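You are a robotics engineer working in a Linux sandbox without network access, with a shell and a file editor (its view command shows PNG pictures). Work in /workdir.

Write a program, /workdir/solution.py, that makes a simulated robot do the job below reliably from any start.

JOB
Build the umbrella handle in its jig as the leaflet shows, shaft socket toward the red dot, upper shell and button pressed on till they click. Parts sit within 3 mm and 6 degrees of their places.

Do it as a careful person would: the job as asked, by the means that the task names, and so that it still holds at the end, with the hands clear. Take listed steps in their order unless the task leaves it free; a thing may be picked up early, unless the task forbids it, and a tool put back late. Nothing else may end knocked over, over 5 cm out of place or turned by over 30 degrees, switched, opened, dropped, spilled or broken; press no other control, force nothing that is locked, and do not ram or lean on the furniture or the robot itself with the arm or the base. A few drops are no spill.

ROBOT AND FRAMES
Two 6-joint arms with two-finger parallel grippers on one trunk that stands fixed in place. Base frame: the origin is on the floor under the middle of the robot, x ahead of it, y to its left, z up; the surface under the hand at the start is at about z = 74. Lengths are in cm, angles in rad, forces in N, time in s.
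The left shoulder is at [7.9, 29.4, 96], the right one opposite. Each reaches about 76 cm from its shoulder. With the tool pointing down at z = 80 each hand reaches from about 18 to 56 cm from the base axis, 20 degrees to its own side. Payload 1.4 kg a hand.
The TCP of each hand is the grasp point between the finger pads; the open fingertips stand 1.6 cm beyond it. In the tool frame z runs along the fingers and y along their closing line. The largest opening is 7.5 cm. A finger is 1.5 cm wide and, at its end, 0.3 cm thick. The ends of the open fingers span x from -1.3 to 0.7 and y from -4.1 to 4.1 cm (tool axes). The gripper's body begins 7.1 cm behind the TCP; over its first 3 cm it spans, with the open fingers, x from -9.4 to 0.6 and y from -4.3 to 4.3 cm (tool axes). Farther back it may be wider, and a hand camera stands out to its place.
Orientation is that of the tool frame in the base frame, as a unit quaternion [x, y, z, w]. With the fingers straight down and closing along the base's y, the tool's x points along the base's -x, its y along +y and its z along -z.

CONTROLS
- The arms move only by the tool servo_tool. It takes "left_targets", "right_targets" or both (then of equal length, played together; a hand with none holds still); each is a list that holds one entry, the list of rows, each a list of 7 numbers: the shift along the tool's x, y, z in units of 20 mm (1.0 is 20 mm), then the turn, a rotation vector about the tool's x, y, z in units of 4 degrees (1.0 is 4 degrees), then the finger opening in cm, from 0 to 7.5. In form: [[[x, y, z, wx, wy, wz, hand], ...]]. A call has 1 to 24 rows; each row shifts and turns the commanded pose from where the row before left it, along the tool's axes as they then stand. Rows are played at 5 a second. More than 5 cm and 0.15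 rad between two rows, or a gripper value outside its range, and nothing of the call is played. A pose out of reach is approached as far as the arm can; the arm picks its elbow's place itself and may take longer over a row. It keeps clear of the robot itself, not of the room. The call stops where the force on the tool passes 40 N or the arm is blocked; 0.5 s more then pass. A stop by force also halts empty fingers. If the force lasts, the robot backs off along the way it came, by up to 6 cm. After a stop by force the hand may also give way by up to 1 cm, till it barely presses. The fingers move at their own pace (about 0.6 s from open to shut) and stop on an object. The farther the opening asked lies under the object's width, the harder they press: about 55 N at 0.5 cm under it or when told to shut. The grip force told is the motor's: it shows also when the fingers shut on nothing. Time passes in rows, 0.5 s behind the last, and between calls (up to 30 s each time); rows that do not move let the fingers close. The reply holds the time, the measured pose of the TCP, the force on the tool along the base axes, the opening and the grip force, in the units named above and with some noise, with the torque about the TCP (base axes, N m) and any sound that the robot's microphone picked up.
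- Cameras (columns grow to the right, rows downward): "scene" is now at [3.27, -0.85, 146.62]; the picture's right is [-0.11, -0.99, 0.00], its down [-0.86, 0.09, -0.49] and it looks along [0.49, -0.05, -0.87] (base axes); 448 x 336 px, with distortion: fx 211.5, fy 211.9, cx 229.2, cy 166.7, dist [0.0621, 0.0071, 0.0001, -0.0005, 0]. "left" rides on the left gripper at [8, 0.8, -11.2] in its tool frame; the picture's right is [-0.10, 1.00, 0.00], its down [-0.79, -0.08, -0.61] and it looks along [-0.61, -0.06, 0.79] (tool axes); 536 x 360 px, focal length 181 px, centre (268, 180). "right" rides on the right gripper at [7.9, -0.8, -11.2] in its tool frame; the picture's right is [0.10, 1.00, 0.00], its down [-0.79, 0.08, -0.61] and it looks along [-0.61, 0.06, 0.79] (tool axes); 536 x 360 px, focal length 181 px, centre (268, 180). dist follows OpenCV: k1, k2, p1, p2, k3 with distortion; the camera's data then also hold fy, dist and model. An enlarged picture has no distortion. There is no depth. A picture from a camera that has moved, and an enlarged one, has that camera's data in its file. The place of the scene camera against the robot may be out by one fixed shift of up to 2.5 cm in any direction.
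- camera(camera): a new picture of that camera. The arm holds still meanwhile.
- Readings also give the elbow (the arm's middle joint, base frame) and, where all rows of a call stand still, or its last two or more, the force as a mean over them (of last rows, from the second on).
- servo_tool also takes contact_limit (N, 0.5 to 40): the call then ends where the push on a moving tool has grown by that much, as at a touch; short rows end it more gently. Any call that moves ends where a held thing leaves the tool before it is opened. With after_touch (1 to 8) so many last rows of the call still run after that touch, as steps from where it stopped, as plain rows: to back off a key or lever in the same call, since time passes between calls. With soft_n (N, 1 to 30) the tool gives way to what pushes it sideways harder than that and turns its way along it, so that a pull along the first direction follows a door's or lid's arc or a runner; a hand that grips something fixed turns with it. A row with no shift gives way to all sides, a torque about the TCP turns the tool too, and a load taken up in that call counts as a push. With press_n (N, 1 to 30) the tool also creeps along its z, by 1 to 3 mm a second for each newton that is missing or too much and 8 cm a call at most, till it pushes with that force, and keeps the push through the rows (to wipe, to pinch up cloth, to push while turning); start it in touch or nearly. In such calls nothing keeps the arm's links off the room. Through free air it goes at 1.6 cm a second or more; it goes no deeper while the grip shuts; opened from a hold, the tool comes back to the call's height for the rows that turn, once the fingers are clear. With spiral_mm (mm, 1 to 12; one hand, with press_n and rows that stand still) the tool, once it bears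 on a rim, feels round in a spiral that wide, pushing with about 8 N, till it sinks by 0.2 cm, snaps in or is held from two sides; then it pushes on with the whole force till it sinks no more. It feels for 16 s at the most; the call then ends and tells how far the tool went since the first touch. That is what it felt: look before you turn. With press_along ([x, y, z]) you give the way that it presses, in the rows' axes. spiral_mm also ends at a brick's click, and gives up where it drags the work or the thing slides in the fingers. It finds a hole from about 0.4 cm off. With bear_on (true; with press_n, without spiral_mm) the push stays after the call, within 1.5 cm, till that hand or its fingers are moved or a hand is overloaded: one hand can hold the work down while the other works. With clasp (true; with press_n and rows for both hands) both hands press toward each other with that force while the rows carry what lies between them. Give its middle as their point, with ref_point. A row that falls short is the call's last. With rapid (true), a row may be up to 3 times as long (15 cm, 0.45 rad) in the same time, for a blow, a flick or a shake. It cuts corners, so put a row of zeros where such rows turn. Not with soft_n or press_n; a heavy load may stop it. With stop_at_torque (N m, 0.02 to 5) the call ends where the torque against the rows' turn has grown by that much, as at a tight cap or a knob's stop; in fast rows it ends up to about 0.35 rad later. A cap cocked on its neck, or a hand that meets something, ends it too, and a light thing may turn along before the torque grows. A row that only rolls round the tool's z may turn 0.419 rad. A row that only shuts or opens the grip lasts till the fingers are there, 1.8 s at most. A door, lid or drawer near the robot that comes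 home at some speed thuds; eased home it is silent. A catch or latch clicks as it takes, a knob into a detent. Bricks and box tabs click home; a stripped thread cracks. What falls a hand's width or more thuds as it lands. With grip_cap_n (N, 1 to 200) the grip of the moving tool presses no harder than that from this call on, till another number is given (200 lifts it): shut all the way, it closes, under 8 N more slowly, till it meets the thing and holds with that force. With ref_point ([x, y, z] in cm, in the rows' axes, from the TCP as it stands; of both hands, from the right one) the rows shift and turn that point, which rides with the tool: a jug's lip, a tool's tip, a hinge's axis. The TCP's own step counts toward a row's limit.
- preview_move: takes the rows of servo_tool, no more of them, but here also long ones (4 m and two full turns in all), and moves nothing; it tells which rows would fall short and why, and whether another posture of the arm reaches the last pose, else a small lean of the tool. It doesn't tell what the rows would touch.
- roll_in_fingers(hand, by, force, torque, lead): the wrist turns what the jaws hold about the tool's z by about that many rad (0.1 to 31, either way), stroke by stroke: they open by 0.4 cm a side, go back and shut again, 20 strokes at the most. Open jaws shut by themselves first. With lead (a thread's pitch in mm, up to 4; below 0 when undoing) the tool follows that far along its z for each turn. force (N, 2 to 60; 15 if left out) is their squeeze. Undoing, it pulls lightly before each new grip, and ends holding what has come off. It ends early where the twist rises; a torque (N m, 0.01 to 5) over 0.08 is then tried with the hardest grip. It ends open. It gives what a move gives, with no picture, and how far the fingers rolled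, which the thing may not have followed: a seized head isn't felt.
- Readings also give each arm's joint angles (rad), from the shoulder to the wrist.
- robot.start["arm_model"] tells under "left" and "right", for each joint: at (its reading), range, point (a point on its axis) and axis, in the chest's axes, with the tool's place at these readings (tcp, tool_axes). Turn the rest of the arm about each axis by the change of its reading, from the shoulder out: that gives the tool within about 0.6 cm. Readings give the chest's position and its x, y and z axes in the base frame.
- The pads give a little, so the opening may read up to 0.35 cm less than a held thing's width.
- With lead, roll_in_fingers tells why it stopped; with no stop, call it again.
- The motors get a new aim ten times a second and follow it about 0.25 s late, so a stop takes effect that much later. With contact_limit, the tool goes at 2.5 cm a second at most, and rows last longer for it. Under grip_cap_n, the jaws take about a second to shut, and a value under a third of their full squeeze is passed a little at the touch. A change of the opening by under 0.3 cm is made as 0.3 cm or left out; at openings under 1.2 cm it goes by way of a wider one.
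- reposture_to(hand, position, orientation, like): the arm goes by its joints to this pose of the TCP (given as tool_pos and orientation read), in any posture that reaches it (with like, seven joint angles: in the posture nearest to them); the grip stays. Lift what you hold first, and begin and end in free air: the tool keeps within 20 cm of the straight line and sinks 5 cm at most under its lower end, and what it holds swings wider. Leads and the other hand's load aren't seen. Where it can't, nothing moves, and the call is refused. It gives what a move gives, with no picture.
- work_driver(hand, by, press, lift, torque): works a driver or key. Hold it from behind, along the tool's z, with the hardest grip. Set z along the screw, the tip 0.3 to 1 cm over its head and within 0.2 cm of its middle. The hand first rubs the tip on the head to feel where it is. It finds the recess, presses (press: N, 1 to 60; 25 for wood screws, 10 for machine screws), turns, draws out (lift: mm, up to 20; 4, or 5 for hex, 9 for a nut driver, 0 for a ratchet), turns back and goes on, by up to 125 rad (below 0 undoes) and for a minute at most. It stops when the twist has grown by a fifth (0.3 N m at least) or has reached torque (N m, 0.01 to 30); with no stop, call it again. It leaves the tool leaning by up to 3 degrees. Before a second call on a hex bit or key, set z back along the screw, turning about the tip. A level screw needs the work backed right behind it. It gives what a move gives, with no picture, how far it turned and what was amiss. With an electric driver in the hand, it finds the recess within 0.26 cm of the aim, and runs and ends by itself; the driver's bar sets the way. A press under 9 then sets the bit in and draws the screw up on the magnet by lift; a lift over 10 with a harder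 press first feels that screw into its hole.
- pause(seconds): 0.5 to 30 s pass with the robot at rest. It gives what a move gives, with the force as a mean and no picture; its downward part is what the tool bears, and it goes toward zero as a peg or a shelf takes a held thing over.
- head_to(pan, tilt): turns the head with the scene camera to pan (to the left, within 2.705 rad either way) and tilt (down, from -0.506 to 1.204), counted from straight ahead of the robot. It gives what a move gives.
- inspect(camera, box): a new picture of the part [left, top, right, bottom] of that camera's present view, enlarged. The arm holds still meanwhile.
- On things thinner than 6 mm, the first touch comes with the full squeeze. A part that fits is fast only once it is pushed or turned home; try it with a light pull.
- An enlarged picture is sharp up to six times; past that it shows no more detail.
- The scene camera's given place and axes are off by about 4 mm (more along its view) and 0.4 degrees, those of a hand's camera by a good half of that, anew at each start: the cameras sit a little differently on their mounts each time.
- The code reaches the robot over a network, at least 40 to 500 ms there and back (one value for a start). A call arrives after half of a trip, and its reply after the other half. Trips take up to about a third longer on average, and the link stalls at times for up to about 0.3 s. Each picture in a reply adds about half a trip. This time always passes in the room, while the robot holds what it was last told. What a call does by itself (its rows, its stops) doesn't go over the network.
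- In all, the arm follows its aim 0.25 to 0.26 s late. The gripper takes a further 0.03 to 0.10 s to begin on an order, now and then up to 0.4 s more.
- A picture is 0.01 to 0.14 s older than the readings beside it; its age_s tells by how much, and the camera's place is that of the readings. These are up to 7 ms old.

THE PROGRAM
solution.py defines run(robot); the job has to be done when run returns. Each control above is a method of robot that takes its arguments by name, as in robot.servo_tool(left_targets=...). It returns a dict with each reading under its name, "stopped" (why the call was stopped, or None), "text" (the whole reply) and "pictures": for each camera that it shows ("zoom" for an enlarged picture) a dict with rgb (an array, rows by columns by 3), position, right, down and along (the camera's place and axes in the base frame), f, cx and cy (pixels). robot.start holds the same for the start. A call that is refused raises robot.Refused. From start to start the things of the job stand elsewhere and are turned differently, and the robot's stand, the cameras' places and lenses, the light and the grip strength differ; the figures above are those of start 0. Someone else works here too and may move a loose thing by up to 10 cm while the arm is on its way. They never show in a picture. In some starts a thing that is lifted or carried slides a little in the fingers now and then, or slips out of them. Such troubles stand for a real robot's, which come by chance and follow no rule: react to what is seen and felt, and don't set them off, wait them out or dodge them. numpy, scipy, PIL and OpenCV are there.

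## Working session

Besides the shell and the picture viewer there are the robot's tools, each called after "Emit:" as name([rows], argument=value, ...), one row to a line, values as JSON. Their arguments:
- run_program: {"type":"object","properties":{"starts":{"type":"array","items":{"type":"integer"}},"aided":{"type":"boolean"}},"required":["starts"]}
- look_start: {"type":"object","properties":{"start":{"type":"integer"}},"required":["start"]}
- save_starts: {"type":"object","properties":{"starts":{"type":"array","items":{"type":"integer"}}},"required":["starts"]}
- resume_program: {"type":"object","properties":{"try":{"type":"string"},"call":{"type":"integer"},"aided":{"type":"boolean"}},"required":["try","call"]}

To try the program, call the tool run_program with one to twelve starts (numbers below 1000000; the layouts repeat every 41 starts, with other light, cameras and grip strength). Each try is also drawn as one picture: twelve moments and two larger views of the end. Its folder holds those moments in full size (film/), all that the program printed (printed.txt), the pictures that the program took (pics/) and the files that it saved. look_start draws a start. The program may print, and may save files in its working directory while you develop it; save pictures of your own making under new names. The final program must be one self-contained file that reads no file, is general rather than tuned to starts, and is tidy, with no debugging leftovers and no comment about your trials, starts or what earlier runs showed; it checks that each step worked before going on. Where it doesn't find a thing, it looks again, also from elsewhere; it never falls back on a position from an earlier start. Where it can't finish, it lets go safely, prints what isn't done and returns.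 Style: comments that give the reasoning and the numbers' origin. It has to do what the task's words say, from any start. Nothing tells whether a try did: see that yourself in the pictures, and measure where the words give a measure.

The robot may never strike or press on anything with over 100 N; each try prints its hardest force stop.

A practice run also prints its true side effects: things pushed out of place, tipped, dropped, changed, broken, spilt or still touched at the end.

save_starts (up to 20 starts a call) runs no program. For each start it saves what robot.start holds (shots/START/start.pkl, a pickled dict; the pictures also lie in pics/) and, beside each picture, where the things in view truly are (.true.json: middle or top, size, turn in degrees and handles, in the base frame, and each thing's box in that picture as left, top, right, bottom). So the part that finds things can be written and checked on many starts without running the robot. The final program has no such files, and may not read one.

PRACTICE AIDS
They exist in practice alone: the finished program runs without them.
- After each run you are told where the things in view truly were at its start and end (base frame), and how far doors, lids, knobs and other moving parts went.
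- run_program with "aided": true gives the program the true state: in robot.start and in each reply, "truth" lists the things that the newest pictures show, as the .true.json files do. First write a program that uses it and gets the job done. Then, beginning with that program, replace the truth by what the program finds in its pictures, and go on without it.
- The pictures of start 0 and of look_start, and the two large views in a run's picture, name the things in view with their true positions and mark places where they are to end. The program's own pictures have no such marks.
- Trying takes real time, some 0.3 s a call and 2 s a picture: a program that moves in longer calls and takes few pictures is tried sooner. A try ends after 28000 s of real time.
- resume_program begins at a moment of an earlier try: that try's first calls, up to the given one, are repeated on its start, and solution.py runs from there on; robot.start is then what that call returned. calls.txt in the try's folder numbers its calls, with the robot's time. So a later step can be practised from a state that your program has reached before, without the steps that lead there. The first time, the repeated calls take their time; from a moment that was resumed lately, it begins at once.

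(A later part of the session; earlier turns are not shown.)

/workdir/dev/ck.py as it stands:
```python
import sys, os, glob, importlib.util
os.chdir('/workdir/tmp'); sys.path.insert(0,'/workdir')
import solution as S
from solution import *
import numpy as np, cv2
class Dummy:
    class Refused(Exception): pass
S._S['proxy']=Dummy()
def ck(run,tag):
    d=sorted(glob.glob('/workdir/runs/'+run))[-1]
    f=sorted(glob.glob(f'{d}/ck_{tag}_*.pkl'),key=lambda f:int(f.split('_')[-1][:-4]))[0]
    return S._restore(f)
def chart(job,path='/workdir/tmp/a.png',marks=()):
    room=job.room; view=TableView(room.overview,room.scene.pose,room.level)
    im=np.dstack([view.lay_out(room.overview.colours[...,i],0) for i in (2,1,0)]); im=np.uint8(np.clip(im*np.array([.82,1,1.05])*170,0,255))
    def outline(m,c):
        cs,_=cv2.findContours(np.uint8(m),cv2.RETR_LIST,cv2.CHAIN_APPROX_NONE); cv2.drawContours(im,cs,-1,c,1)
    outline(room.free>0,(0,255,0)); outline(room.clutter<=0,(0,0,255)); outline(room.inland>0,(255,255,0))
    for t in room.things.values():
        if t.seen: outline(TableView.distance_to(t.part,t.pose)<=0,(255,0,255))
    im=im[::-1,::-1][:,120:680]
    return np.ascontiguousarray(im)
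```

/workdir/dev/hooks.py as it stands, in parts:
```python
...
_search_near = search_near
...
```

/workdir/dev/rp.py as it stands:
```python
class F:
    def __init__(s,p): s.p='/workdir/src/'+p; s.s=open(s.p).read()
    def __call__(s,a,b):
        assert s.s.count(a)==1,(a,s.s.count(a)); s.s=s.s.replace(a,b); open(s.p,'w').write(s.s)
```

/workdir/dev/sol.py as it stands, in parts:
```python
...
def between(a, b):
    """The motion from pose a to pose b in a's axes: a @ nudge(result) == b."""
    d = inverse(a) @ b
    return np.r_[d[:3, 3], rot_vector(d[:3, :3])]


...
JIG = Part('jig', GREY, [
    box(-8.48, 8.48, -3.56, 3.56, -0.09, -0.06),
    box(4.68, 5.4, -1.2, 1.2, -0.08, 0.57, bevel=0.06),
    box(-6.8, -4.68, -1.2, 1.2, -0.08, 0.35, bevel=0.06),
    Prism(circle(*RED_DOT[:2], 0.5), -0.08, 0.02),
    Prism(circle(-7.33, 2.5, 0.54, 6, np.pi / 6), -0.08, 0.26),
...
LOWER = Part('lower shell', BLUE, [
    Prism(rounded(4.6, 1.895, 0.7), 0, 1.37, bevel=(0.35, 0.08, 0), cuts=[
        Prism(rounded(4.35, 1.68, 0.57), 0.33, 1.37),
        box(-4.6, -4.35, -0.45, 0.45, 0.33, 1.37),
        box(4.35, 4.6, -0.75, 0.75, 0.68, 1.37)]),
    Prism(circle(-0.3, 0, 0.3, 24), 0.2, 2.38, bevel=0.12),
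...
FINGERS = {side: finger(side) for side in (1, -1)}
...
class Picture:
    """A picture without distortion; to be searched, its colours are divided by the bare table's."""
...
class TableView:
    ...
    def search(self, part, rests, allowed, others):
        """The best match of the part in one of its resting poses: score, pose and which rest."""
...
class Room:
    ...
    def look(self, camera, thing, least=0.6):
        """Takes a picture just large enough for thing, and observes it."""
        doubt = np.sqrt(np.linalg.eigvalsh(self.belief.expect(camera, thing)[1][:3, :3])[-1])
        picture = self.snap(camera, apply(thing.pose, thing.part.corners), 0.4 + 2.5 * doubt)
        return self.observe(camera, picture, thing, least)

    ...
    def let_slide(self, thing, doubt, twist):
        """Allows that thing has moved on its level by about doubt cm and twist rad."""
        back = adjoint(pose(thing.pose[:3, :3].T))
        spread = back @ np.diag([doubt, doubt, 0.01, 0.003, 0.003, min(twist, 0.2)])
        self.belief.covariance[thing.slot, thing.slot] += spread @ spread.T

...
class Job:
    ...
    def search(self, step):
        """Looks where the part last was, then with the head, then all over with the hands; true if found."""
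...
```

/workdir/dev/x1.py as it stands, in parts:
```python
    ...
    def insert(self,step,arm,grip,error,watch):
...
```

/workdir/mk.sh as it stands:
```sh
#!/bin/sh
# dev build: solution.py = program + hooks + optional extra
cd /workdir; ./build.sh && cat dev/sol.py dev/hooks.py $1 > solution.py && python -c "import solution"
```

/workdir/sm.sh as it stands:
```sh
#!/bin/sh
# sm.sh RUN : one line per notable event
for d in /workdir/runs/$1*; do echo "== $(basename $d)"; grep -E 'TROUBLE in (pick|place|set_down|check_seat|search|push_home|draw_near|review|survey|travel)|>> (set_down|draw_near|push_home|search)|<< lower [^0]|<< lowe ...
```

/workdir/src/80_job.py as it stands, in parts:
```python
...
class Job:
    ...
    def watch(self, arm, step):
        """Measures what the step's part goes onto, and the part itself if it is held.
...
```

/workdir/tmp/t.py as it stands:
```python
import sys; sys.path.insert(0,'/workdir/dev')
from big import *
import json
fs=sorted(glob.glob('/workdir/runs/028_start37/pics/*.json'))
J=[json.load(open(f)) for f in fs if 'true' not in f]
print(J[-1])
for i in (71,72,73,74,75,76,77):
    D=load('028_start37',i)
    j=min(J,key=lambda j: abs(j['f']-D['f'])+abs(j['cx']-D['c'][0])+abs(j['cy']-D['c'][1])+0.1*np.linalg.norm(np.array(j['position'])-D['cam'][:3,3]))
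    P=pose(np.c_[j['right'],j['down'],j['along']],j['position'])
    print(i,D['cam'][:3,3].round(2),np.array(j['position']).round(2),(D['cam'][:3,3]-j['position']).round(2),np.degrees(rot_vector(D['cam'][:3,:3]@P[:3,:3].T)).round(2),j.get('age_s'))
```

```bash
cd /workdir; for r in runs/050_*; do ./sm.sh $(basename $r) | tr '\n' ' ' | cut -c1-700; echo; grep -E 'misfit (spring|catch)' $r/log.txt | awk '{print $4,$5}' | tail -3 | tr '\n' ';'; echo; done
```

```text
== 050_start272 50 |0|;68 set_down lower shell left;80 lower 0.3;128 lower 0.35;130 sweep False -0.01;160 lower 0.58;162 sweep False 0.0 167 |1| 220 |2|;265 lower 0.95;266 sweep True -0.3;270 lower 0.57 300 |3|;318 set_down lock block right 390 |4| 439 |5| 483 |6|;514 set_down upper shell right;530 lower 0.38;576 lower 0.18;584 snap@13N 590 |7|;640 snap@10N; 

misfit spring;misfit catch;misfit catch;
== 050_start273 49 |0|;67 set_down lower shell left;80 lower 0.21;125 lower 0.6;127 sweep False -0.09;152 lower 0.57;154 sweep False -0.02;177 lower 0.34;179 sweep False 0.03;212 lower 0.65;214 sweep False -0.03;243 lower 0.11;245 lower 0.67;247 sweep False 0.05 252 |1|;270 set_down shaft socket right;282 lower 0.3 347 |2| 402 |3| 449 |4| 495 |5|;516 set_down catch left;532 lower 0.3 591 |6|;649 lower 0.11;656 snap@11N 662 |7|;707 snap@10N; 

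misfit spring;misfit catch;misfit catch;
== 050_start274 48 |0|;65 set_down lower shell left;77 lower 0.31;126 lower 0.52;128 sweep False 0.01 133 |1|;153 set_down shaft socket right 227 |2|;247 set_down strap eye right;260 lower 0.36 317 |3|;321 pick the lock block is not where it was;326 search lock block 375 |4|;390 servo_tool left {} STOP stopped in row 21 (left hand): the held thing left the tool; the commanded pose is;390 travel the left arm was stopped: stopped in row 21 (left hand): the held thing left the tool; the commande;390 place the left arm was stopped: stopped in row 21 (left hand): the held thing left the tool; the commanded;397 search spring 456 |5|;480 set_down catch right;495 lower 0.2;554 lower 0.78;556 sweep T

misfit spring;misfit catch;misfit catch;
== 050_start275 49 |0|;58 pick the lower shell is not where it was;63 search lower shell;115 lower 0.22;116 lower 0.9;118 sweep False -0.15 123 |1| 163 |2|;178 set_down strap eye left;192 lower 0.22 245 |3| 285 |4| 320 |5| 367 |6|;400 set_down upper shell right;414 lower 0.36;472 lower 0.11;480 snap@12N 486 |7|;526 snap@10N; 

misfit spring;misfit catch;misfit catch;
== 050_start277 50 |0|;98 lower 0.57;100 sweep False 0.02 105 |1| 157 |2|;210 lower 0.97;211 sweep True -0.25;215 lower 0.56;241 lower 0.53;242 sweep True -0.48 248 |3| 298 |4| 345 |5| 392 |6|;423 set_down upper shell right;434 lower 0.29;483 snap@12N 489 |7|;544 push_home button;573 lower 0.99;580 snap@12N; 

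misfit spring;misfit catch;misfit catch;
== 050_start278 47 |0|;92 lower 0.56;94 sweep False 0.04 99 |1| 144 |2| 196 |3| 247 |4| 301 |5| 351 |6|;385 pick the upper shell does not show in the fingers;388 set_down upper shell right;407 lower 0.18;455 lower 0.14;463 snap@12N 469 |7|;516 snap@8N; 

misfit spring;misfit catch;misfit catch;
== 050_start279 49 |0|;95 lower 0.55;97 sweep False 0.04 102 |1| 146 |2|;196 lower 0.88;197 sweep True -0.53 205 |3| 246 |4|;253 pick the spring is not where it was;258 search spring 316 |5|;374 check_seat False;374 push_home catch;399 lower 0.8 416 |6|;467 lower 0.11;476 snap@13N 482 |7|;536 snap@11N; 

misfit catch;misfit catch;misfit catch;
== 050_start280 49 |0|;67 set_down lower shell left;80 lower 0.25;125 lower 0.49;127 sweep True -0.24;134 lower 0.62;136 sweep False -0.01 141 |1|;164 set_down shaft socket right;178 lower 0.1 228 |2|;247 set_down strap eye right;261 lower 0.35 324 |3| 373 |4| 427 |5|;439 set_down catch right;453 lower 0.32 504 |6|;542 set_down upper shell right;554 lower 0.34;610 snap@12N 616 |7|;665 push_home button;694 lower 0.98;702 snap@14N; 

misfit spring;misfit catch;misfit catch;
== 050_start281 49 |0|;67 set_down lower shell left;129 lower 0.52;131 sweep False 0.03 136 |1| 176 |2| 230 |3| 273 |4|;273 draw_near spring left [65.1  2.9 76.3];307 search spring;329 set_down spring left;345 lower 0.56 391 |5| 443 |6|;455 draw_near upper shell right [ 64.1 -14.3  77.5];488 lower 0.26;512 set_down upper shell right;526 lower 0.56;579 snap@14N 585 |7|;630 snap@9N; 

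misfit spring;misfit catch;misfit catch;
== 050_start282 45 |0|;97 lower 0.6;98 sweep True -0.27;105 lower 0.57;107 sweep False 0.01 112 |1| 156 |2|;171 set_down strap eye left;184 lower 0.17 235 |3| 280 |4| 328 |5|;346 set_down catch left;360 lower 0.16 402 |6|;437 set_down upper shell right;452 lower 0.38;510 snap@12N 516 |7|;552 snap@9N; 

misfit spring;misfit catch;misfit catch;
```

```bash
cd /workdir; grep -n "does not show in the fingers" runs/050_start278/log.txt | head; n=$(grep -n "does not show in the fingers" runs/050_start278/log.txt | head -1 | cut -d: -f1); sed -n "$((n-25)),$((n+40))p" runs/050_start278/log.txt | sed -E 's/dq \[[^]]*\]//; s/  */ /g' | cut -c1-170
```

```text
638:[ 385   678.9] << TROUBLE in pick the upper shell does not show in the fingers
[ 363 625.6] << check_seat True
[ 363 625.6] >> plan upper shell
[ 363 625.6] >> pick upper shell right w2.42 LOOSE pitch 49 cost 5.9
[ 366 648.4] >> travel right [63.6 -8.9 80. ]
[ 369 661.8] grip 3.82 gap 3.81 moved [ 0.07 -0.08 0.09]
[ 370 661.8] #210 right upper shell ok sup 0.88 col 0.64 share 1.00 chi 2.0 d 18 off [ 0.01 0.217 -0.201] [-0.2 0.1 -0.2] 
[ 370 661.8] >> is_reversed right upper shell
[ 371 661.8] way upper shell 0.88
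[ 371 661.8] way upper shell 0.75
[ 371 661.8] << is_reversed False
[ 372 665.6] gl r [65.32 -8.35 78.95] r-a [ 0.15 -0.24 0.35] F [-3.94, -1.7, 0.99] gap 3.81 
[ 373 665.6] #211 right upper shell ok sup 0.91 col 0.59 share 1.00 chi 0.9 d 16 off [-0.126 0.029 -0.015] [-0. -0.1 0.1] 
[ 374 668.6] gl r [66.56 -7.58 77.81] r-a [ 0.17 -0.17 0.4 ] F [-3.9, -1.32, 0.91] gap 3.81 
[ 375 668.6] #212 right upper shell ok sup 0.92 col 0.58 share 1.00 chi 0.3 d 15 off [-0.043 0.013 0.02 ] [ 0. -0.1 -0.1] 
[ 376 670.7] gl r [66.54 -7.48 77.48] r-a [ 0.18 -0.25 0.46] F [-2.95, -1.21, 0.81] gap 3.81 
[ 377 670.7] #213 right upper shell ok sup 0.94 col 0.58 share 0.98 chi 0.3 d 15 off [ 0.003 -0.005 0.013] [ 0. -0. -0.1] 
[ 378 672.9] gl r [66.47 -7.38 77.3 ] r-a [ 0.14 -0.24 0.41] F [-0.88, -0.46, 0.76] gap 3.81 
[ 379 672.9] #214 right upper shell ok sup 0.94 col 0.57 share 0.98 chi 0.3 d 15 off [-0.032 0.002 0.005] [-0. -0. -0.] 
[ 380 675.8] servo_tool right {'grip_cap_n': 40} [] pos [67.41, -7.44, 77.98] F [0.06, -0.17, 0.08] gap 2.31 36.8
[ 380 675.8] grip 1.42 gap 2.31 moved [ 0.06 -0.08 0.05]
[ 381 676.8] gl r [66.62 -7.46 77.64] r-a [-0.1 -0.06 -0.09] F None gap 2.31 
[ 382 678.9] gl r [66.53 -7.56 78.35] r-a [-0.18 -0.16 -0.88] F [1.14, 0.56, -1.85] gap 2.31 
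[ 383 678.9] #215 right upper shell BAD sup 0.66 col 0.52 share 0.94 chi 2.2 d 15 off [-0.014 0.042 -0.045] [ -4.4 0.3 -11.7] 
[ 384 678.9] #216 right upper shell BAD sup 0.67 col 0.71 share 0.99 chi 8.0 d 14 off [-0.209 -0.214 -0.365] [-21.4 3.9 1.3] 
[ 385 678.9] #217 right upper shell BAD sup 0.52 col 0.61 share 0.97 chi 0.9 d 15 off [ 0.003 0.019 -0.062] [ -8.4 -3.4 -12.4] 
[ 385 678.9] << TROUBLE in pick the upper shell does not show in the fingers
[ 385 678.9] >> recover upper shell
[ 386 683.5] gl r [66.54 -7.55 78.38] r-a [-0.17 -0.16 -0.85] F [0.73, 0.21, -0.67] gap 2.31 
[ 387 684.5] gl r [66.8 -7.53 78.95] r-a [ 0.07 -0.06 0.18] F None gap 2.31 
[ 388 686.9] gl r [66.58 -7.56 80.39] r-a [-0.15 -0.09 -0.87] F [-0.66, -0.24, -0.92] gap 2.31 
[ 388 686.9] >> set_down upper shell right
[ 388 686.9] >> travel right [43. 2.7 79.1]
[ 392 703.0] #218 right upper shell BAD sup 0.55 col 0.56 share 0.97 chi 0.8 d 15 off [ 0.005 -0.014 -0.064] [ -8.7 -3. -12.3] 
[ 393 706.1] gl r [43.17 2.43 78.49] r-a [ 0.16 -0.29 0.42] F [0.1, -0.05, 0.86] gap 2.31 
[ 394 707.6] gl r [43.04 2.55 78.15] r-a [ 0.12 -0.34 0.29] F [0.18, -0.36, 0.69] gap 2.31 
[ 395 709.0] gl r [42.92 2.66 77.83] r-a [ 0.02 -0.31 0.18] F [-0.35, -0.73, 0.65] gap 2.31 
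[ 396 710.5] gl r [42.91 2.66 77.69] r-a [-0.05 -0.34 0.04] F [-1.23, -1.26, 0.62] gap 2.31 
[ 397 711.9] gl r [43.06 2.8 77.84] r-a [ 0.04 -0.24 0.2 ] F [0.49, -0.38, 0.31] gap 2.31 
[ 398 713.3] gl r [43.06 2.8 77.84] r-a [ 0.07 -0.18 0.2 ] F [-0.65, -0.59, 0.05] gap 2.31 
[ 399 714.7] gl r [43.06 2.78 77.83] r-a [ 0.1 -0.15 0.19] F [-0.47, -0.39, -0.09] gap 2.31 
[ 400 716.1] gl r [43.05 2.68 77.66] r-a [ 0.12 -0.21 0.23] F [-0.89, -0.32, 0.63] gap 2.31 
[ 401 717.6] gl r [42.99 2.7 77.4 ] r-a [ 0.08 -0.21 0.19] F [-0.11, -0.41, 0.77] gap 2.31 
[ 402 719.0] gl r [42.97 2.67 77.24] r-a [ 0.05 -0.24 0.25] F [-0.36, -0.47, 0.59] gap 2.31 
[ 403 720.4] gl r [43.11 2.83 77.2 ] r-a [ 0.17 -0.11 0.43] F [-1.81, -1.21, 2.01] gap 2.31 
[ 404 721.9] gl r [43.24 2.96 77.21] r-a [0.35 0.09 0.7 ] F [-0.39, 0.25, 1.54] gap 2.31 
[ 405 723.3] gl r [43.24 2.97 77.18] r-a [0.48 0.24 0.94] F [0.22, 0.05, 2.9] gap 2.31 
[ 406 724.7] gl r [43.26 2.96 77.16] r-a [0.64 0.38 1.17] F [-0.02, 0.15, 3.04] gap 2.31 
[ 407 726.1] gl r [43.33 2.93 77.17] r-a [0.7 0.49 1.41] F [0.19, 0.47, 2.93] gap 2.31 
[ 407 726.1] << lower 0.18
[ 407 726.1] >> let_go right
[ 408 727.7] grip 3.71 gap 3.71 moved [ 0.09 -0.15 0.07]
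[ 409 728.8] gl r [43.45 2.7 77.35] r-a [-0.11 -0.21 -0.29] F None gap 3.71 
[ 410 731.2] gl r [43.46 2.73 80.24] r-a [-0.09 -0.17 -0.34] F [0.01, 0.02, -1.12] gap 3.71 
[ 411 731.2] #219 right upper shell ok sup 0.93 col 0.59 share 1.00 chi 11.3 d 15 off [-0.053 0.127 -0.097] [ -0. 0.3 -11.2] 
[ 411 731.2] >> recheck_arms 
[ 411 731.2] >> misses_jig right
[ 411 731.2] >> travel right [48.9 6.3 88.5]
[ 413 739.8] grip 7.5 gap 7.49 moved [-0.05 -0.14 0.04]
[ 414 739.8] #220 right jig ok sup 0.94 col 0.81 share 0.76 chi 1.6 d 23 off [ 0.315 0.08 -0.011] [ 0.1 -0.1 -0.3] 
[ 414 739.8] << misses_jig False
[ 414 739.8] >> plan upper shell
[ 414 739.8] >> pick upper shell left w3.8 grip pitch 5 cost 0.1
[ 417 753.2] >> travel left [44.2 3.7 80.1]
[ 421 770.8] grip 5.2 gap 5.18 moved [0.11 0.05 0.24]
[ 422 770.8] #221 left upper shell ok sup 0.91 col 0.59 share 1.00 chi 0.9 d 18 off [-0.084 -0.219 0.075] [-0. -0.1 0.4] 
[ 422 770.8] >> is_reversed left upper shell
```

```bash
cd /workdir; for r in runs/050_*; do echo -n "$(basename $r): "; for p in spring catch; do grep -E "misfit $p" $r/log.txt | tail -1 | sed -E 's/.*misfit //; s/  */ /g' | tr '\n' ';'; done; echo; done; awk '/^\[ 35[0-9] /,/^\[ 41[6-9] /' runs/050_start279/log.txt | grep -vE ' gl |travel|watch rel|lower shell ok|jig  *ok' | sed -E 's/  */ /g' | cut -c1-150 | head -50
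```

```text
050_start272: spring 0.18 [0.016 0.003 0.048] [-0.8 -0.4 45.2];catch 0.24 [-0.034 0.009 0.073] [-0.3 0.1 0.1];
050_start273: spring 0.34 [-0.079 -0.006 0.007] [ 0.4 -1.3 89.9];catch 0.15 [-0.002 -0.021 0.027] [ 0.3 -0.7 -0. ];
050_start274: spring 0.31 [ 0.024 0.076 -0.059] [ 0.3 -0.2 44.9];catch 0.16 [-0.017 0.008 0.034] [ 0. -0.8 0.1];
050_start275: spring 0.41 [0.066 0.088 0.065] [ 1.2 -0.6 59.9];catch 0.16 [-0.035 0.014 0.04 ] [-0. -0.3 -0.1];
050_start277: spring 0.35 [ 0. -0.028 -0.029] [ 1.8 -0.2 -45. ];catch 0.37 [-0.017 -0.033 0.03 ] [ 0.7 -1.3 -1. ];
050_start278: spring 0.29 [ 0.058 0.037 -0.037] [ -0.7 0.4 -149.9];catch 0.32 [-0.028 -0.012 0.09 ] [-1.6 0.1 -0.3];
050_start279: spring 0.36 [-0.033 -0.019 -0.056] [ 1.8 -0.4 29.8];catch 0.27 [-0.054 0.025 0.059] [-0.3 -0.1 1.3];
050_start280: spring 0.22 [-0.051 -0. 0.019] [-0.8 -0.1 90. ];catch 0.21 [-0.006 0.01 0.015] [ 0.1 -1. -0.4];
050_start281: spring 0.48 [-0.094 0.047 -0.017] [ 1.3 -2.5 -149.8];catch 0.23 [-0.036 -0.043 0.025] [-0.7 -0.8 -0.3];
050_start282: spring 0.22 [0. 0.001 0.008] [ 0.4 1.1 90. ];catch 0.13 [0.025 0.013 0.037] [ 0. -0.7 -0.2];
[ 351 633.6] #180 left lower shell ok sup 0.80 col 0.85 share 0.49 chi 3.6 d 18 off [-0.145 -0.002 -0.04 ] [-0. 0.2 0.1] 
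[ 351 633.6] #181 left catch ok sup 0.95 col 0.24 share 0.73 chi 0.1 d 16 off [ 0. 0.001 -0.002] [0.1 0.1 0. ] 
[ 353 635.5] #182 left lower shell ok sup 0.86 col 0.83 share 0.47 chi 0.2 d 17 off [-0.012 0. 0.019] [0. 0. 0.] 
[ 353 635.5] #183 left catch ok sup 0.90 col 0.24 share 0.73 chi 0.1 d 16 off [ 0. -0.001 -0.004] [-0. 0.1 0. ] 
[ 355 637.4] #184 left lower shell ok sup 0.79 col 0.83 share 0.49 chi 1.2 d 17 off [-0.065 0.001 -0.016] [-0. 0.1 0. ] 
[ 355 637.4] #185 left catch ok sup 0.90 col 0.24 share 0.73 chi 0.0 d 16 off [-0. 0.001 -0.001] [0. 0. 0.1] 
[ 357 639.4] #186 left lower shell ok sup 0.87 col 0.83 share 0.47 chi 0.2 d 17 off [ 0.024 -0.009 0.013] [ 0. -0.1 -0. ] 
[ 357 639.4] #187 left catch ok sup 0.93 col 0.25 share 0.73 chi 0.1 d 16 off [-0.001 -0. -0.003] [-0. 0.1 -0.1] 
[ 361 645.4] << lower 0.0
[ 362 645.4] #188 left lower shell ok sup 0.81 col 0.81 share 0.47 chi 0.2 d 17 off [-0.043 0.002 -0.047] [-0. 0.1 0. ] 
[ 362 645.4] #189 left catch ok sup 0.93 col 0.21 share 0.73 chi 0.2 d 16 off [ 0. -0.003 0.002] [-0.1 0. 0.1] 
[ 362 645.4] >> let_go left
[ 363 647.5] grip 2.76 gap 2.75 moved [ 0.16 -0.06 0.36]
[ 365 650.7] >> check_seat catch left
[ 367 650.7] #191 left lower shell ok sup 0.65 col 0.87 share 0.64 chi 0.2 d 20 off [0.004 0.003 0.006] [-0. -0. -0.] 
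[ 367 650.7] >> shows_at_seat catch left
[ 367 650.7] #192 left catch ok sup 0.98 col 0.78 share 0.95 chi 13.7 d 18 off [-0.283 -0.021 -0.059] [ 0.9 -2.3 0.3] 
[ 367 650.7] << shows_at_seat True
[ 367 650.7] misfit catch 1.2 [-0.278 -0.021 -0.063] [ 0.9 -2.3 0.3]
[ 369 659.2] grip 7.5 gap 7.51 moved [ 0.19 -0.11 0.4 ]
[ 371 659.2] #194 left lower shell ok sup 0.66 col 0.76 share 0.68 chi 0.8 d 17 off [ 0.004 -0.012 -0.029] [ 0. -0. -0.] 
[ 371 659.2] #195 left catch ok sup 0.99 col 0.82 share 0.74 chi 2.4 d 16 off [0.012 0.031 0.101] [ 0.3 0.4 -0.3] 
[ 371 659.2] misfit catch 1.14 [-0.27 0.008 0.034] [ 1.2 -1.8 0. ]
[ 374 666.0] #197 left lower shell ok sup 0.53 col 0.68 share 0.68 chi 0.6 d 17 off [-0.002 0.002 0.018] [-0. -0.1 0.1] 
[ 374 666.0] #198 left catch ok sup 0.96 col 0.84 share 0.88 chi 0.9 d 16 off [ 0.021 -0.006 0.027] [ 0.6 0.3 -0.2] 
[ 374 666.0] misfit catch 1.05 [-0.25 0.006 0.047] [ 1.8 -1.5 -0.2]
[ 374 666.0] << check_seat False
[ 374 666.0] misfit catch 1.05 [-0.25 0.006 0.047] [ 1.8 -1.5 -0.2]
[ 374 666.0] >> push_home catch
[ 377 677.1] servo_tool left {'grip_cap_n': 40} [] pos [44.53, 9.12, 82.2] F [0.3, -0.22, -0.11] gap 0.0 24.2
[ 377 677.1] grip 0 gap 0.0 moved [ 0.17 -0.11 0.36]
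[ 399 698.6] << lower 0.8
[ 406 712.2] grip 4.0 gap 3.94 moved [ 0.14 -0.04 0.25]
[ 406 712.2] >> check_seat catch left
[ 408 712.2] #212 left lower shell ok sup 0.50 col 0.66 share 0.62 chi 0.0 d 18 off [-0.002 -0.001 0.004] [ 0. -0. -0.] 
[ 408 712.2] >> shows_at_seat catch left
[ 408 712.2] #213 left catch ok sup 0.96 col 0.72 share 0.92 chi 12.9 d 17 off [-0.235 -0.081 0.202] [ 2.2 -1.2 1.4] 
[ 408 712.2] << shows_at_seat True
[ 408 712.2] misfit catch 1.05 [-0.232 -0.079 0.198] [ 2.2 -1.2 1.4]
[ 410 721.7] grip 7.5 gap 7.51 moved [ 0.11 -0.07 0.35]
[ 412 721.7] #215 left lower shell ok sup 0.58 col 0.69 share 0.64 chi 0.4 d 17 off [ 0.001 0.006 -0.013] [-0.1 -0. 0. ] 
[ 412 721.7] #216 left catch ok sup 0.97 col 0.82 share 0.74 chi 16.3 d 16 off [-0.066 0.136 -0.211] [-1. -0.5 0.2] 
[ 412 721.7] misfit catch 1.26 [-0.296 0.06 -0.001] [ 1.3 -1.7 1.6]
[ 415 728.5] #218 left lower shell BAD sup 0.44 col 0.63 share 0.70 chi 0.9 d 17 off [-0.01 -0.003 0.028] [-0. 0. -0.] 
[ 416 728.5] #219 left lower shell ok sup 0.83 col 0.87 share 0.61 chi 4.5 d 17 off [-0.235 0.147 -0.059] [ 0.7 -0.9 0.2] 
```

View /workdir/runs/050_start274/film.png

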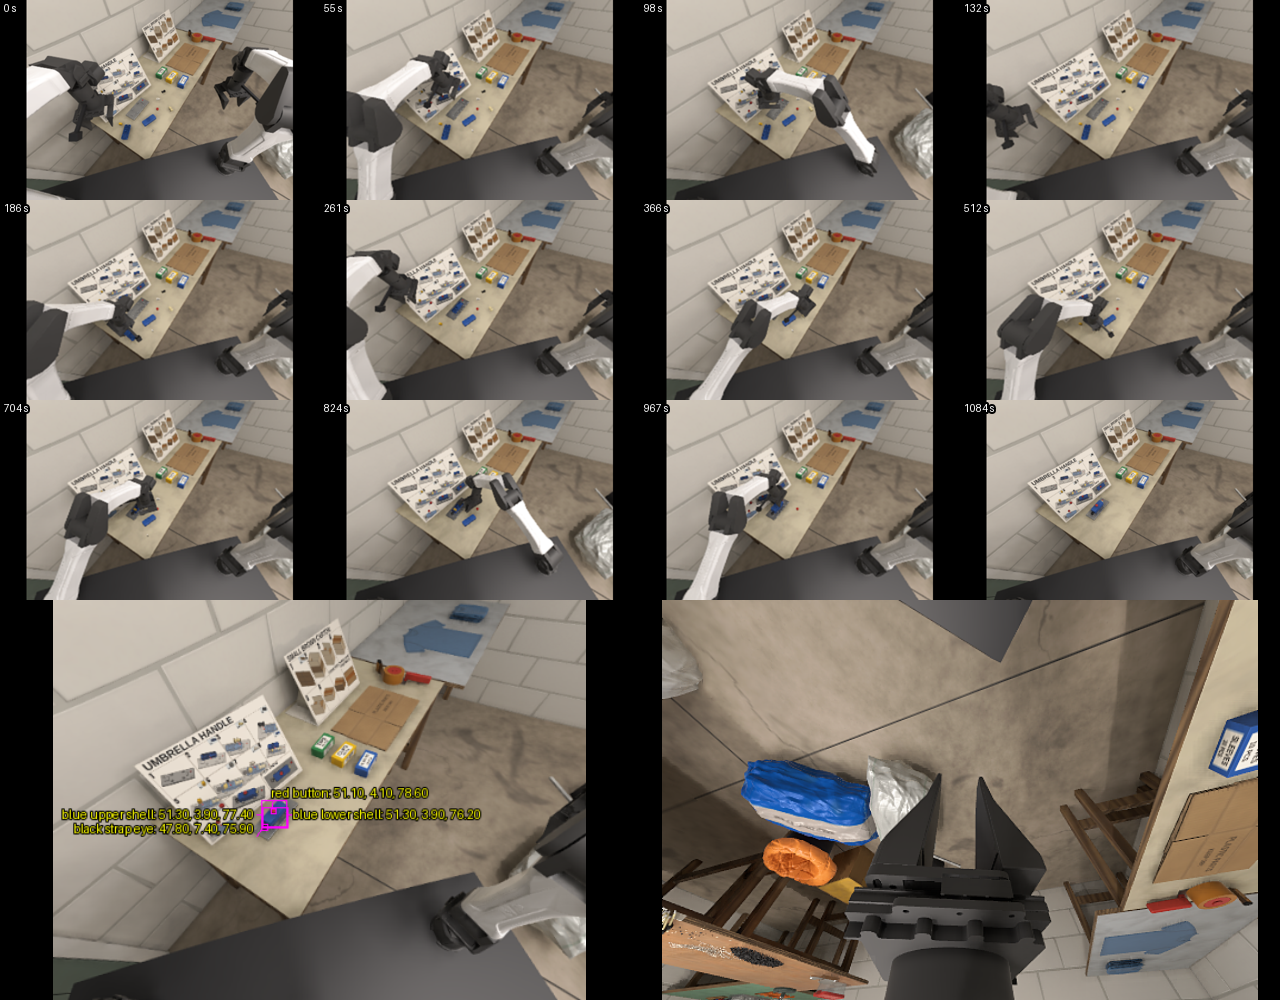

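```bash
cd /workdir; cat dev/big.py; cat > tmp/t2.py <<'E'
import sys; sys.path.insert(0,'/workdir/dev')
from ck import *
import pickle,re
def load(run,i):
    d=pickle.load(open(f'/workdir/runs/{run}/ov/{i:03d}.pkl','rb'))
    pic=Picture(np.float32(d['col']),d['f'],d['c'])
    get=lambda n: getattr(S,n) if isinstance(n,str) and hasattr(S,n) else FINGERS[n]
    return d,pic,get(d['part']),[(get(n),w) for n,w in d['others']]
rows=[]
for run in sorted(glob.glob('/workdir/runs/050_*')):
    run=os.path.basename(run); inside=False
    for l in open(f'/workdir/runs/{run}/log.txt'):
        if '>> check_seat' in l: inside='lower shell' not in l and 'upper' not in l and 'button' not in l; k=0
        if '<< check_seat' in l: inside=False
        m=re.search(r'#(\d+) \w+ +lower shell +(ok|BAD) +sup (\S+)',l)
        if inside and m and float(m[3])<0.86:
            d,pic,part,others=load(run,int(m[1]))
            out=[]
            for s in (0,0.05,0.1,0.15):
                cov=d['cov']+np.diag([s,s,0.01*(s>0),0.003*(s>0),0.003*(s>0),0.01*(s>0)])**2
                fit=S._search_near(pic,part,d['exp'],cov,np.zeros((6,6)),others)
                out.append(f"{fit.support:.2f} {between(d['exp'],fit.pose)[:2].round(2)}")
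            print(run[4:],m[1],' | '.join(out))
E
python tmp/t2.py | head -70
```

```text
from t import *
import sol
def shape(n): return FINGERS[n] if isinstance(n,int) else JIG.solid if n=="JIG_SOLID" else getattr(sol,n)
def load(run,i):
    run=sorted(glob.glob('/workdir/runs/'+run+'*'))[0]
    D=pickle.load(open(f'{run}/ov/{i:03d}.pkl','rb')); D['pic']=Picture(np.float32(D['col']),D['f'],D['c'])
    D['shape']=shape(D['part']); D['oth']=[(shape(n),w) for n,w in D['others']]; return D
def draw(D,s=1.5,T=None,allb=True,gain=180,gamma=1):
    im=bgr(D['pic'],gain)
    if gamma!=1: im=np.uint8(255*(im/255)**gamma)
    im=cv2.resize(im,None,fx=s,fy=s,interpolation=cv2.INTER_CUBIC)
    bodies=[(D['shape'],D['fit'] if T is None else T)]+D['oth']
    for k,(sh,w) in enumerate(bodies if allb else bodies[:1]):
        e=Edges(D['pic'],sh,w,[b for b in bodies if b[1] is not w])
        for (u,v) in (e.pixels+0.5)*s-0.5: cv2.circle(im,(int(round(u)),int(round(v))),1 if k==0 else 0,(0,255,0) if k==0 else (0,0,255),-1)
    return im
if __name__=='__main__':
    ims=[draw(load(sys.argv[1],int(i)),float(sys.argv[4]) if len(sys.argv)>4 else 1.5) for i in sys.argv[2].split(',')]
    if os.path.exists('/workdir/tmp/a.png'): os.remove('/workdir/tmp/a.png')
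    mont(ims,'/workdir/tmp/a.png',int(sys.argv[3]) if len(sys.argv)>3 else 2)
start272 155 0.77 [-0.01  0.06] | 0.89 [-0.01  0.07] | 0.89 [-0.02  0.07] | 0.89 [-0.02  0.07]
start272 195 0.65 [-0.01 -0.01] | 0.86 [-0.06 -0.01] | 0.86 [-0.07 -0.01] | 0.86 [-0.07 -0.01]
start272 229 0.80 [0.01 0.01] | 0.86 [0.03 0.03] | 0.88 [0.04 0.03] | 0.87 [0.04 0.03]
start273 265 0.84 [-0. -0.] | 0.86 [-0.   -0.01] | 0.87 [-0.   -0.01] | 0.87 [-0.   -0.01]
start273 292 0.71 [0.01 0.  ] | 0.69 [0.01 0.01] | 0.70 [0.01 0.01] | 0.70 [0.01 0.01]
start274 155 0.64 [-0.01  0.  ] | 0.87 [-0.08  0.01] | 0.86 [-0.08  0.01] | 0.86 [-0.08  0.01]
start274 196 0.80 [0.   0.02] | 0.92 [0.01 0.04] | 0.91 [0.01 0.05] | 0.91 [0.01 0.05]
start275 159 0.78 [-0.01 -0.01] | 0.82 [-0.01 -0.02] | 0.82 [-0.01 -0.02] | 0.81 [-0.01 -0.02]
start277 197 0.42 [-0.  0.] | 0.89 [-0.09 -0.06] | 0.88 [-0.1  -0.07] | 0.87 [-0.1  -0.07]
start277 235 0.85 [-0.   -0.01] | 0.85 [-0.   -0.01] | 0.85 [-0.   -0.01] | 0.85 [-0.   -0.01]
start278 060 0.81 [ 0.01 -0.01] | 0.83 [ 0.01 -0.01] | 0.83 [ 0.01 -0.01] | 0.82 [ 0.01 -0.01]
start278 093 0.69 [0.01 0.02] | 0.88 [-0.08  0.03] | 0.87 [-0.09  0.03] | 0.87 [-0.1   0.03]
start278 129 0.68 [-0.   -0.01] | 0.73 [-0.01 -0.05] | 0.75 [-0.01 -0.06] | 0.75 [-0.01 -0.06]
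start278 193 0.73 [-0.01  0.02] | 0.92 [-0.06  0.03] | 0.90 [-0.08  0.03] | 0.89 [-0.08  0.03]
start278 199 0.83 [0. 0.] | 0.83 [ 0.01 -0.  ] | 0.83 [ 0.01 -0.  ] | 0.83 [ 0.01 -0.  ]
start278 202 0.79 [0. 0.] | 0.81 [ 0.01 -0.  ] | 0.82 [ 0.01 -0.  ] | 0.81 [ 0.01 -0.  ]
start278 205 0.79 [0. 0.] | 0.82 [ 0.01 -0.  ] | 0.82 [ 0.01 -0.  ] | 0.82 [ 0.01 -0.  ]
start278 208 0.80 [ 0. -0.] | 0.84 [ 0.02 -0.01] | 0.84 [ 0.02 -0.  ] | 0.84 [ 0.02 -0.  ]
start279 057 0.80 [0.02 0.01] | 0.84 [0.05 0.03] | 0.84 [0.05 0.03] | 0.84 [0.05 0.03]
start279 100 0.81 [-0.    0.01] | 0.87 [-0.01  0.01] | 0.88 [-0.02  0.02] | 0.88 [-0.02  0.02]
start279 162 0.58 [-0. -0.] | 0.66 [-0.01 -0.03] | 0.68 [-0.02 -0.04] | 0.69 [-0.02 -0.04]
start279 191 0.65 [0. 0.] | 0.67 [0.01 0.  ] | 0.75 [-0.27  0.  ] | 0.79 [-0.3  0. ]
start279 194 0.65 [ 0.   -0.01] | 0.64 [-0.   -0.02] | 0.71 [-0.19 -0.01] | 0.79 [-0.23 -0.  ]
start279 197 0.54 [-0.  0.] | 0.67 [-0.    0.04] | 0.84 [-0.23  0.05] | 0.84 [-0.24  0.06]
start279 212 0.50 [-0. -0.] | 0.59 [-0.02  0.01] | 0.73 [-0.23  0.  ] | 0.72 [-0.24  0.  ]
start279 215 0.58 [0.   0.01] | 0.58 [-0.01  0.01] | 0.63 [-0.15  0.02] | 0.75 [-0.24  0.04]
start279 218 0.44 [-0.01 -0.  ] | 0.66 [-0.02  0.06] | 0.82 [-0.24  0.09] | 0.82 [-0.25  0.11]
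start279 219 0.83 [-0.24  0.15] | 0.84 [-0.24  0.15] | 0.83 [-0.24  0.15] | 0.83 [-0.24  0.15]
start279 226 0.82 [ 0. -0.] | 0.84 [ 0.01 -0.01] | 0.84 [ 0.01 -0.01] | 0.84 [ 0.01 -0.01]
start279 232 0.82 [ 0. -0.] | 0.84 [ 0.01 -0.01] | 0.84 [ 0.01 -0.01] | 0.83 [ 0.01 -0.01]
start279 235 0.83 [ 0. -0.] | 0.84 [ 0.   -0.01] | 0.84 [ 0.01 -0.01] | 0.84 [ 0.01 -0.01]
start280 123 0.85 [-0.07  0.03] | 0.84 [-0.08  0.03] | 0.84 [-0.09  0.03] | 0.84 [-0.1   0.03]
start280 154 0.85 [-0.01  0.  ] | 0.85 [-0.01 -0.01] | 0.85 [-0.01 -0.01] | 0.85 [-0.01 -0.01]
start280 185 0.77 [-0.01 -0.  ] | 0.78 [-0.01 -0.  ] | 0.79 [-0.01 -0.  ] | 0.79 [-0.01 -0.  ]
start281 128 0.79 [0.01 0.01] | 0.83 [0.02 0.01] | 0.83 [0.02 0.01] | 0.83 [0.02 0.01]
start281 175 0.61 [0.   0.01] | 0.91 [-0.07  0.01] | 0.91 [-0.08  0.01] | 0.91 [-0.08  0.01]
start281 215 0.80 [-0.  0.] | 0.80 [-0.  0.] | 0.81 [-0.  0.] | 0.80 [-0.  0.]
start281 218 0.83 [-0. -0.] | 0.82 [-0.01 -0.  ] | 0.82 [-0.01 -0.  ] | 0.83 [-0.01 -0.  ]
start281 221 0.81 [-0. -0.] | 0.81 [-0.01 -0.  ] | 0.81 [-0.01 -0.  ] | 0.81 [-0.01 -0.  ]
start281 224 0.82 [-0. -0.] | 0.83 [-0.01 -0.  ] | 0.83 [-0.01 -0.  ] | 0.83 [-0.01 -0.  ]
start282 116 0.85 [-0.02  0.02] | 0.92 [-0.06  0.03] | 0.92 [-0.07  0.03] | 0.93 [-0.07  0.03]
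start282 147 0.73 [0.02 0.01] | 0.80 [0.04 0.02] | 0.78 [0.05 0.02] | 0.77 [0.05 0.02]
start282 174 0.76 [ 0.01 -0.  ] | 0.75 [0.02 0.01] | 0.75 [0.02 0.01] | 0.75 [0.02 0.01]
```

```bash
cd /workdir; python - <<'E'
import sys; sys.path.insert(0,'dev')
from rp import F
r=F('80_job.py')
r('''            room.look(arm.camera, self.things[JIG])
            picture = self.watch(arm, step)
            if not picture:
''','''            room.look(arm.camera, self.things[JIG])
            if step.base is LOWER:
                # The shell has play in the jig, and fingers that open inside it can shift it.
                room.let_slide(self.things[LOWER], 0.11, 0.01)
            picture = self.watch(arm, step)
            if not picture:
''')
E
./mk.sh; cp -r src bak/src_14; find runs -path '*/ov/*' -type f -delete
```

```text
2600 lines
```

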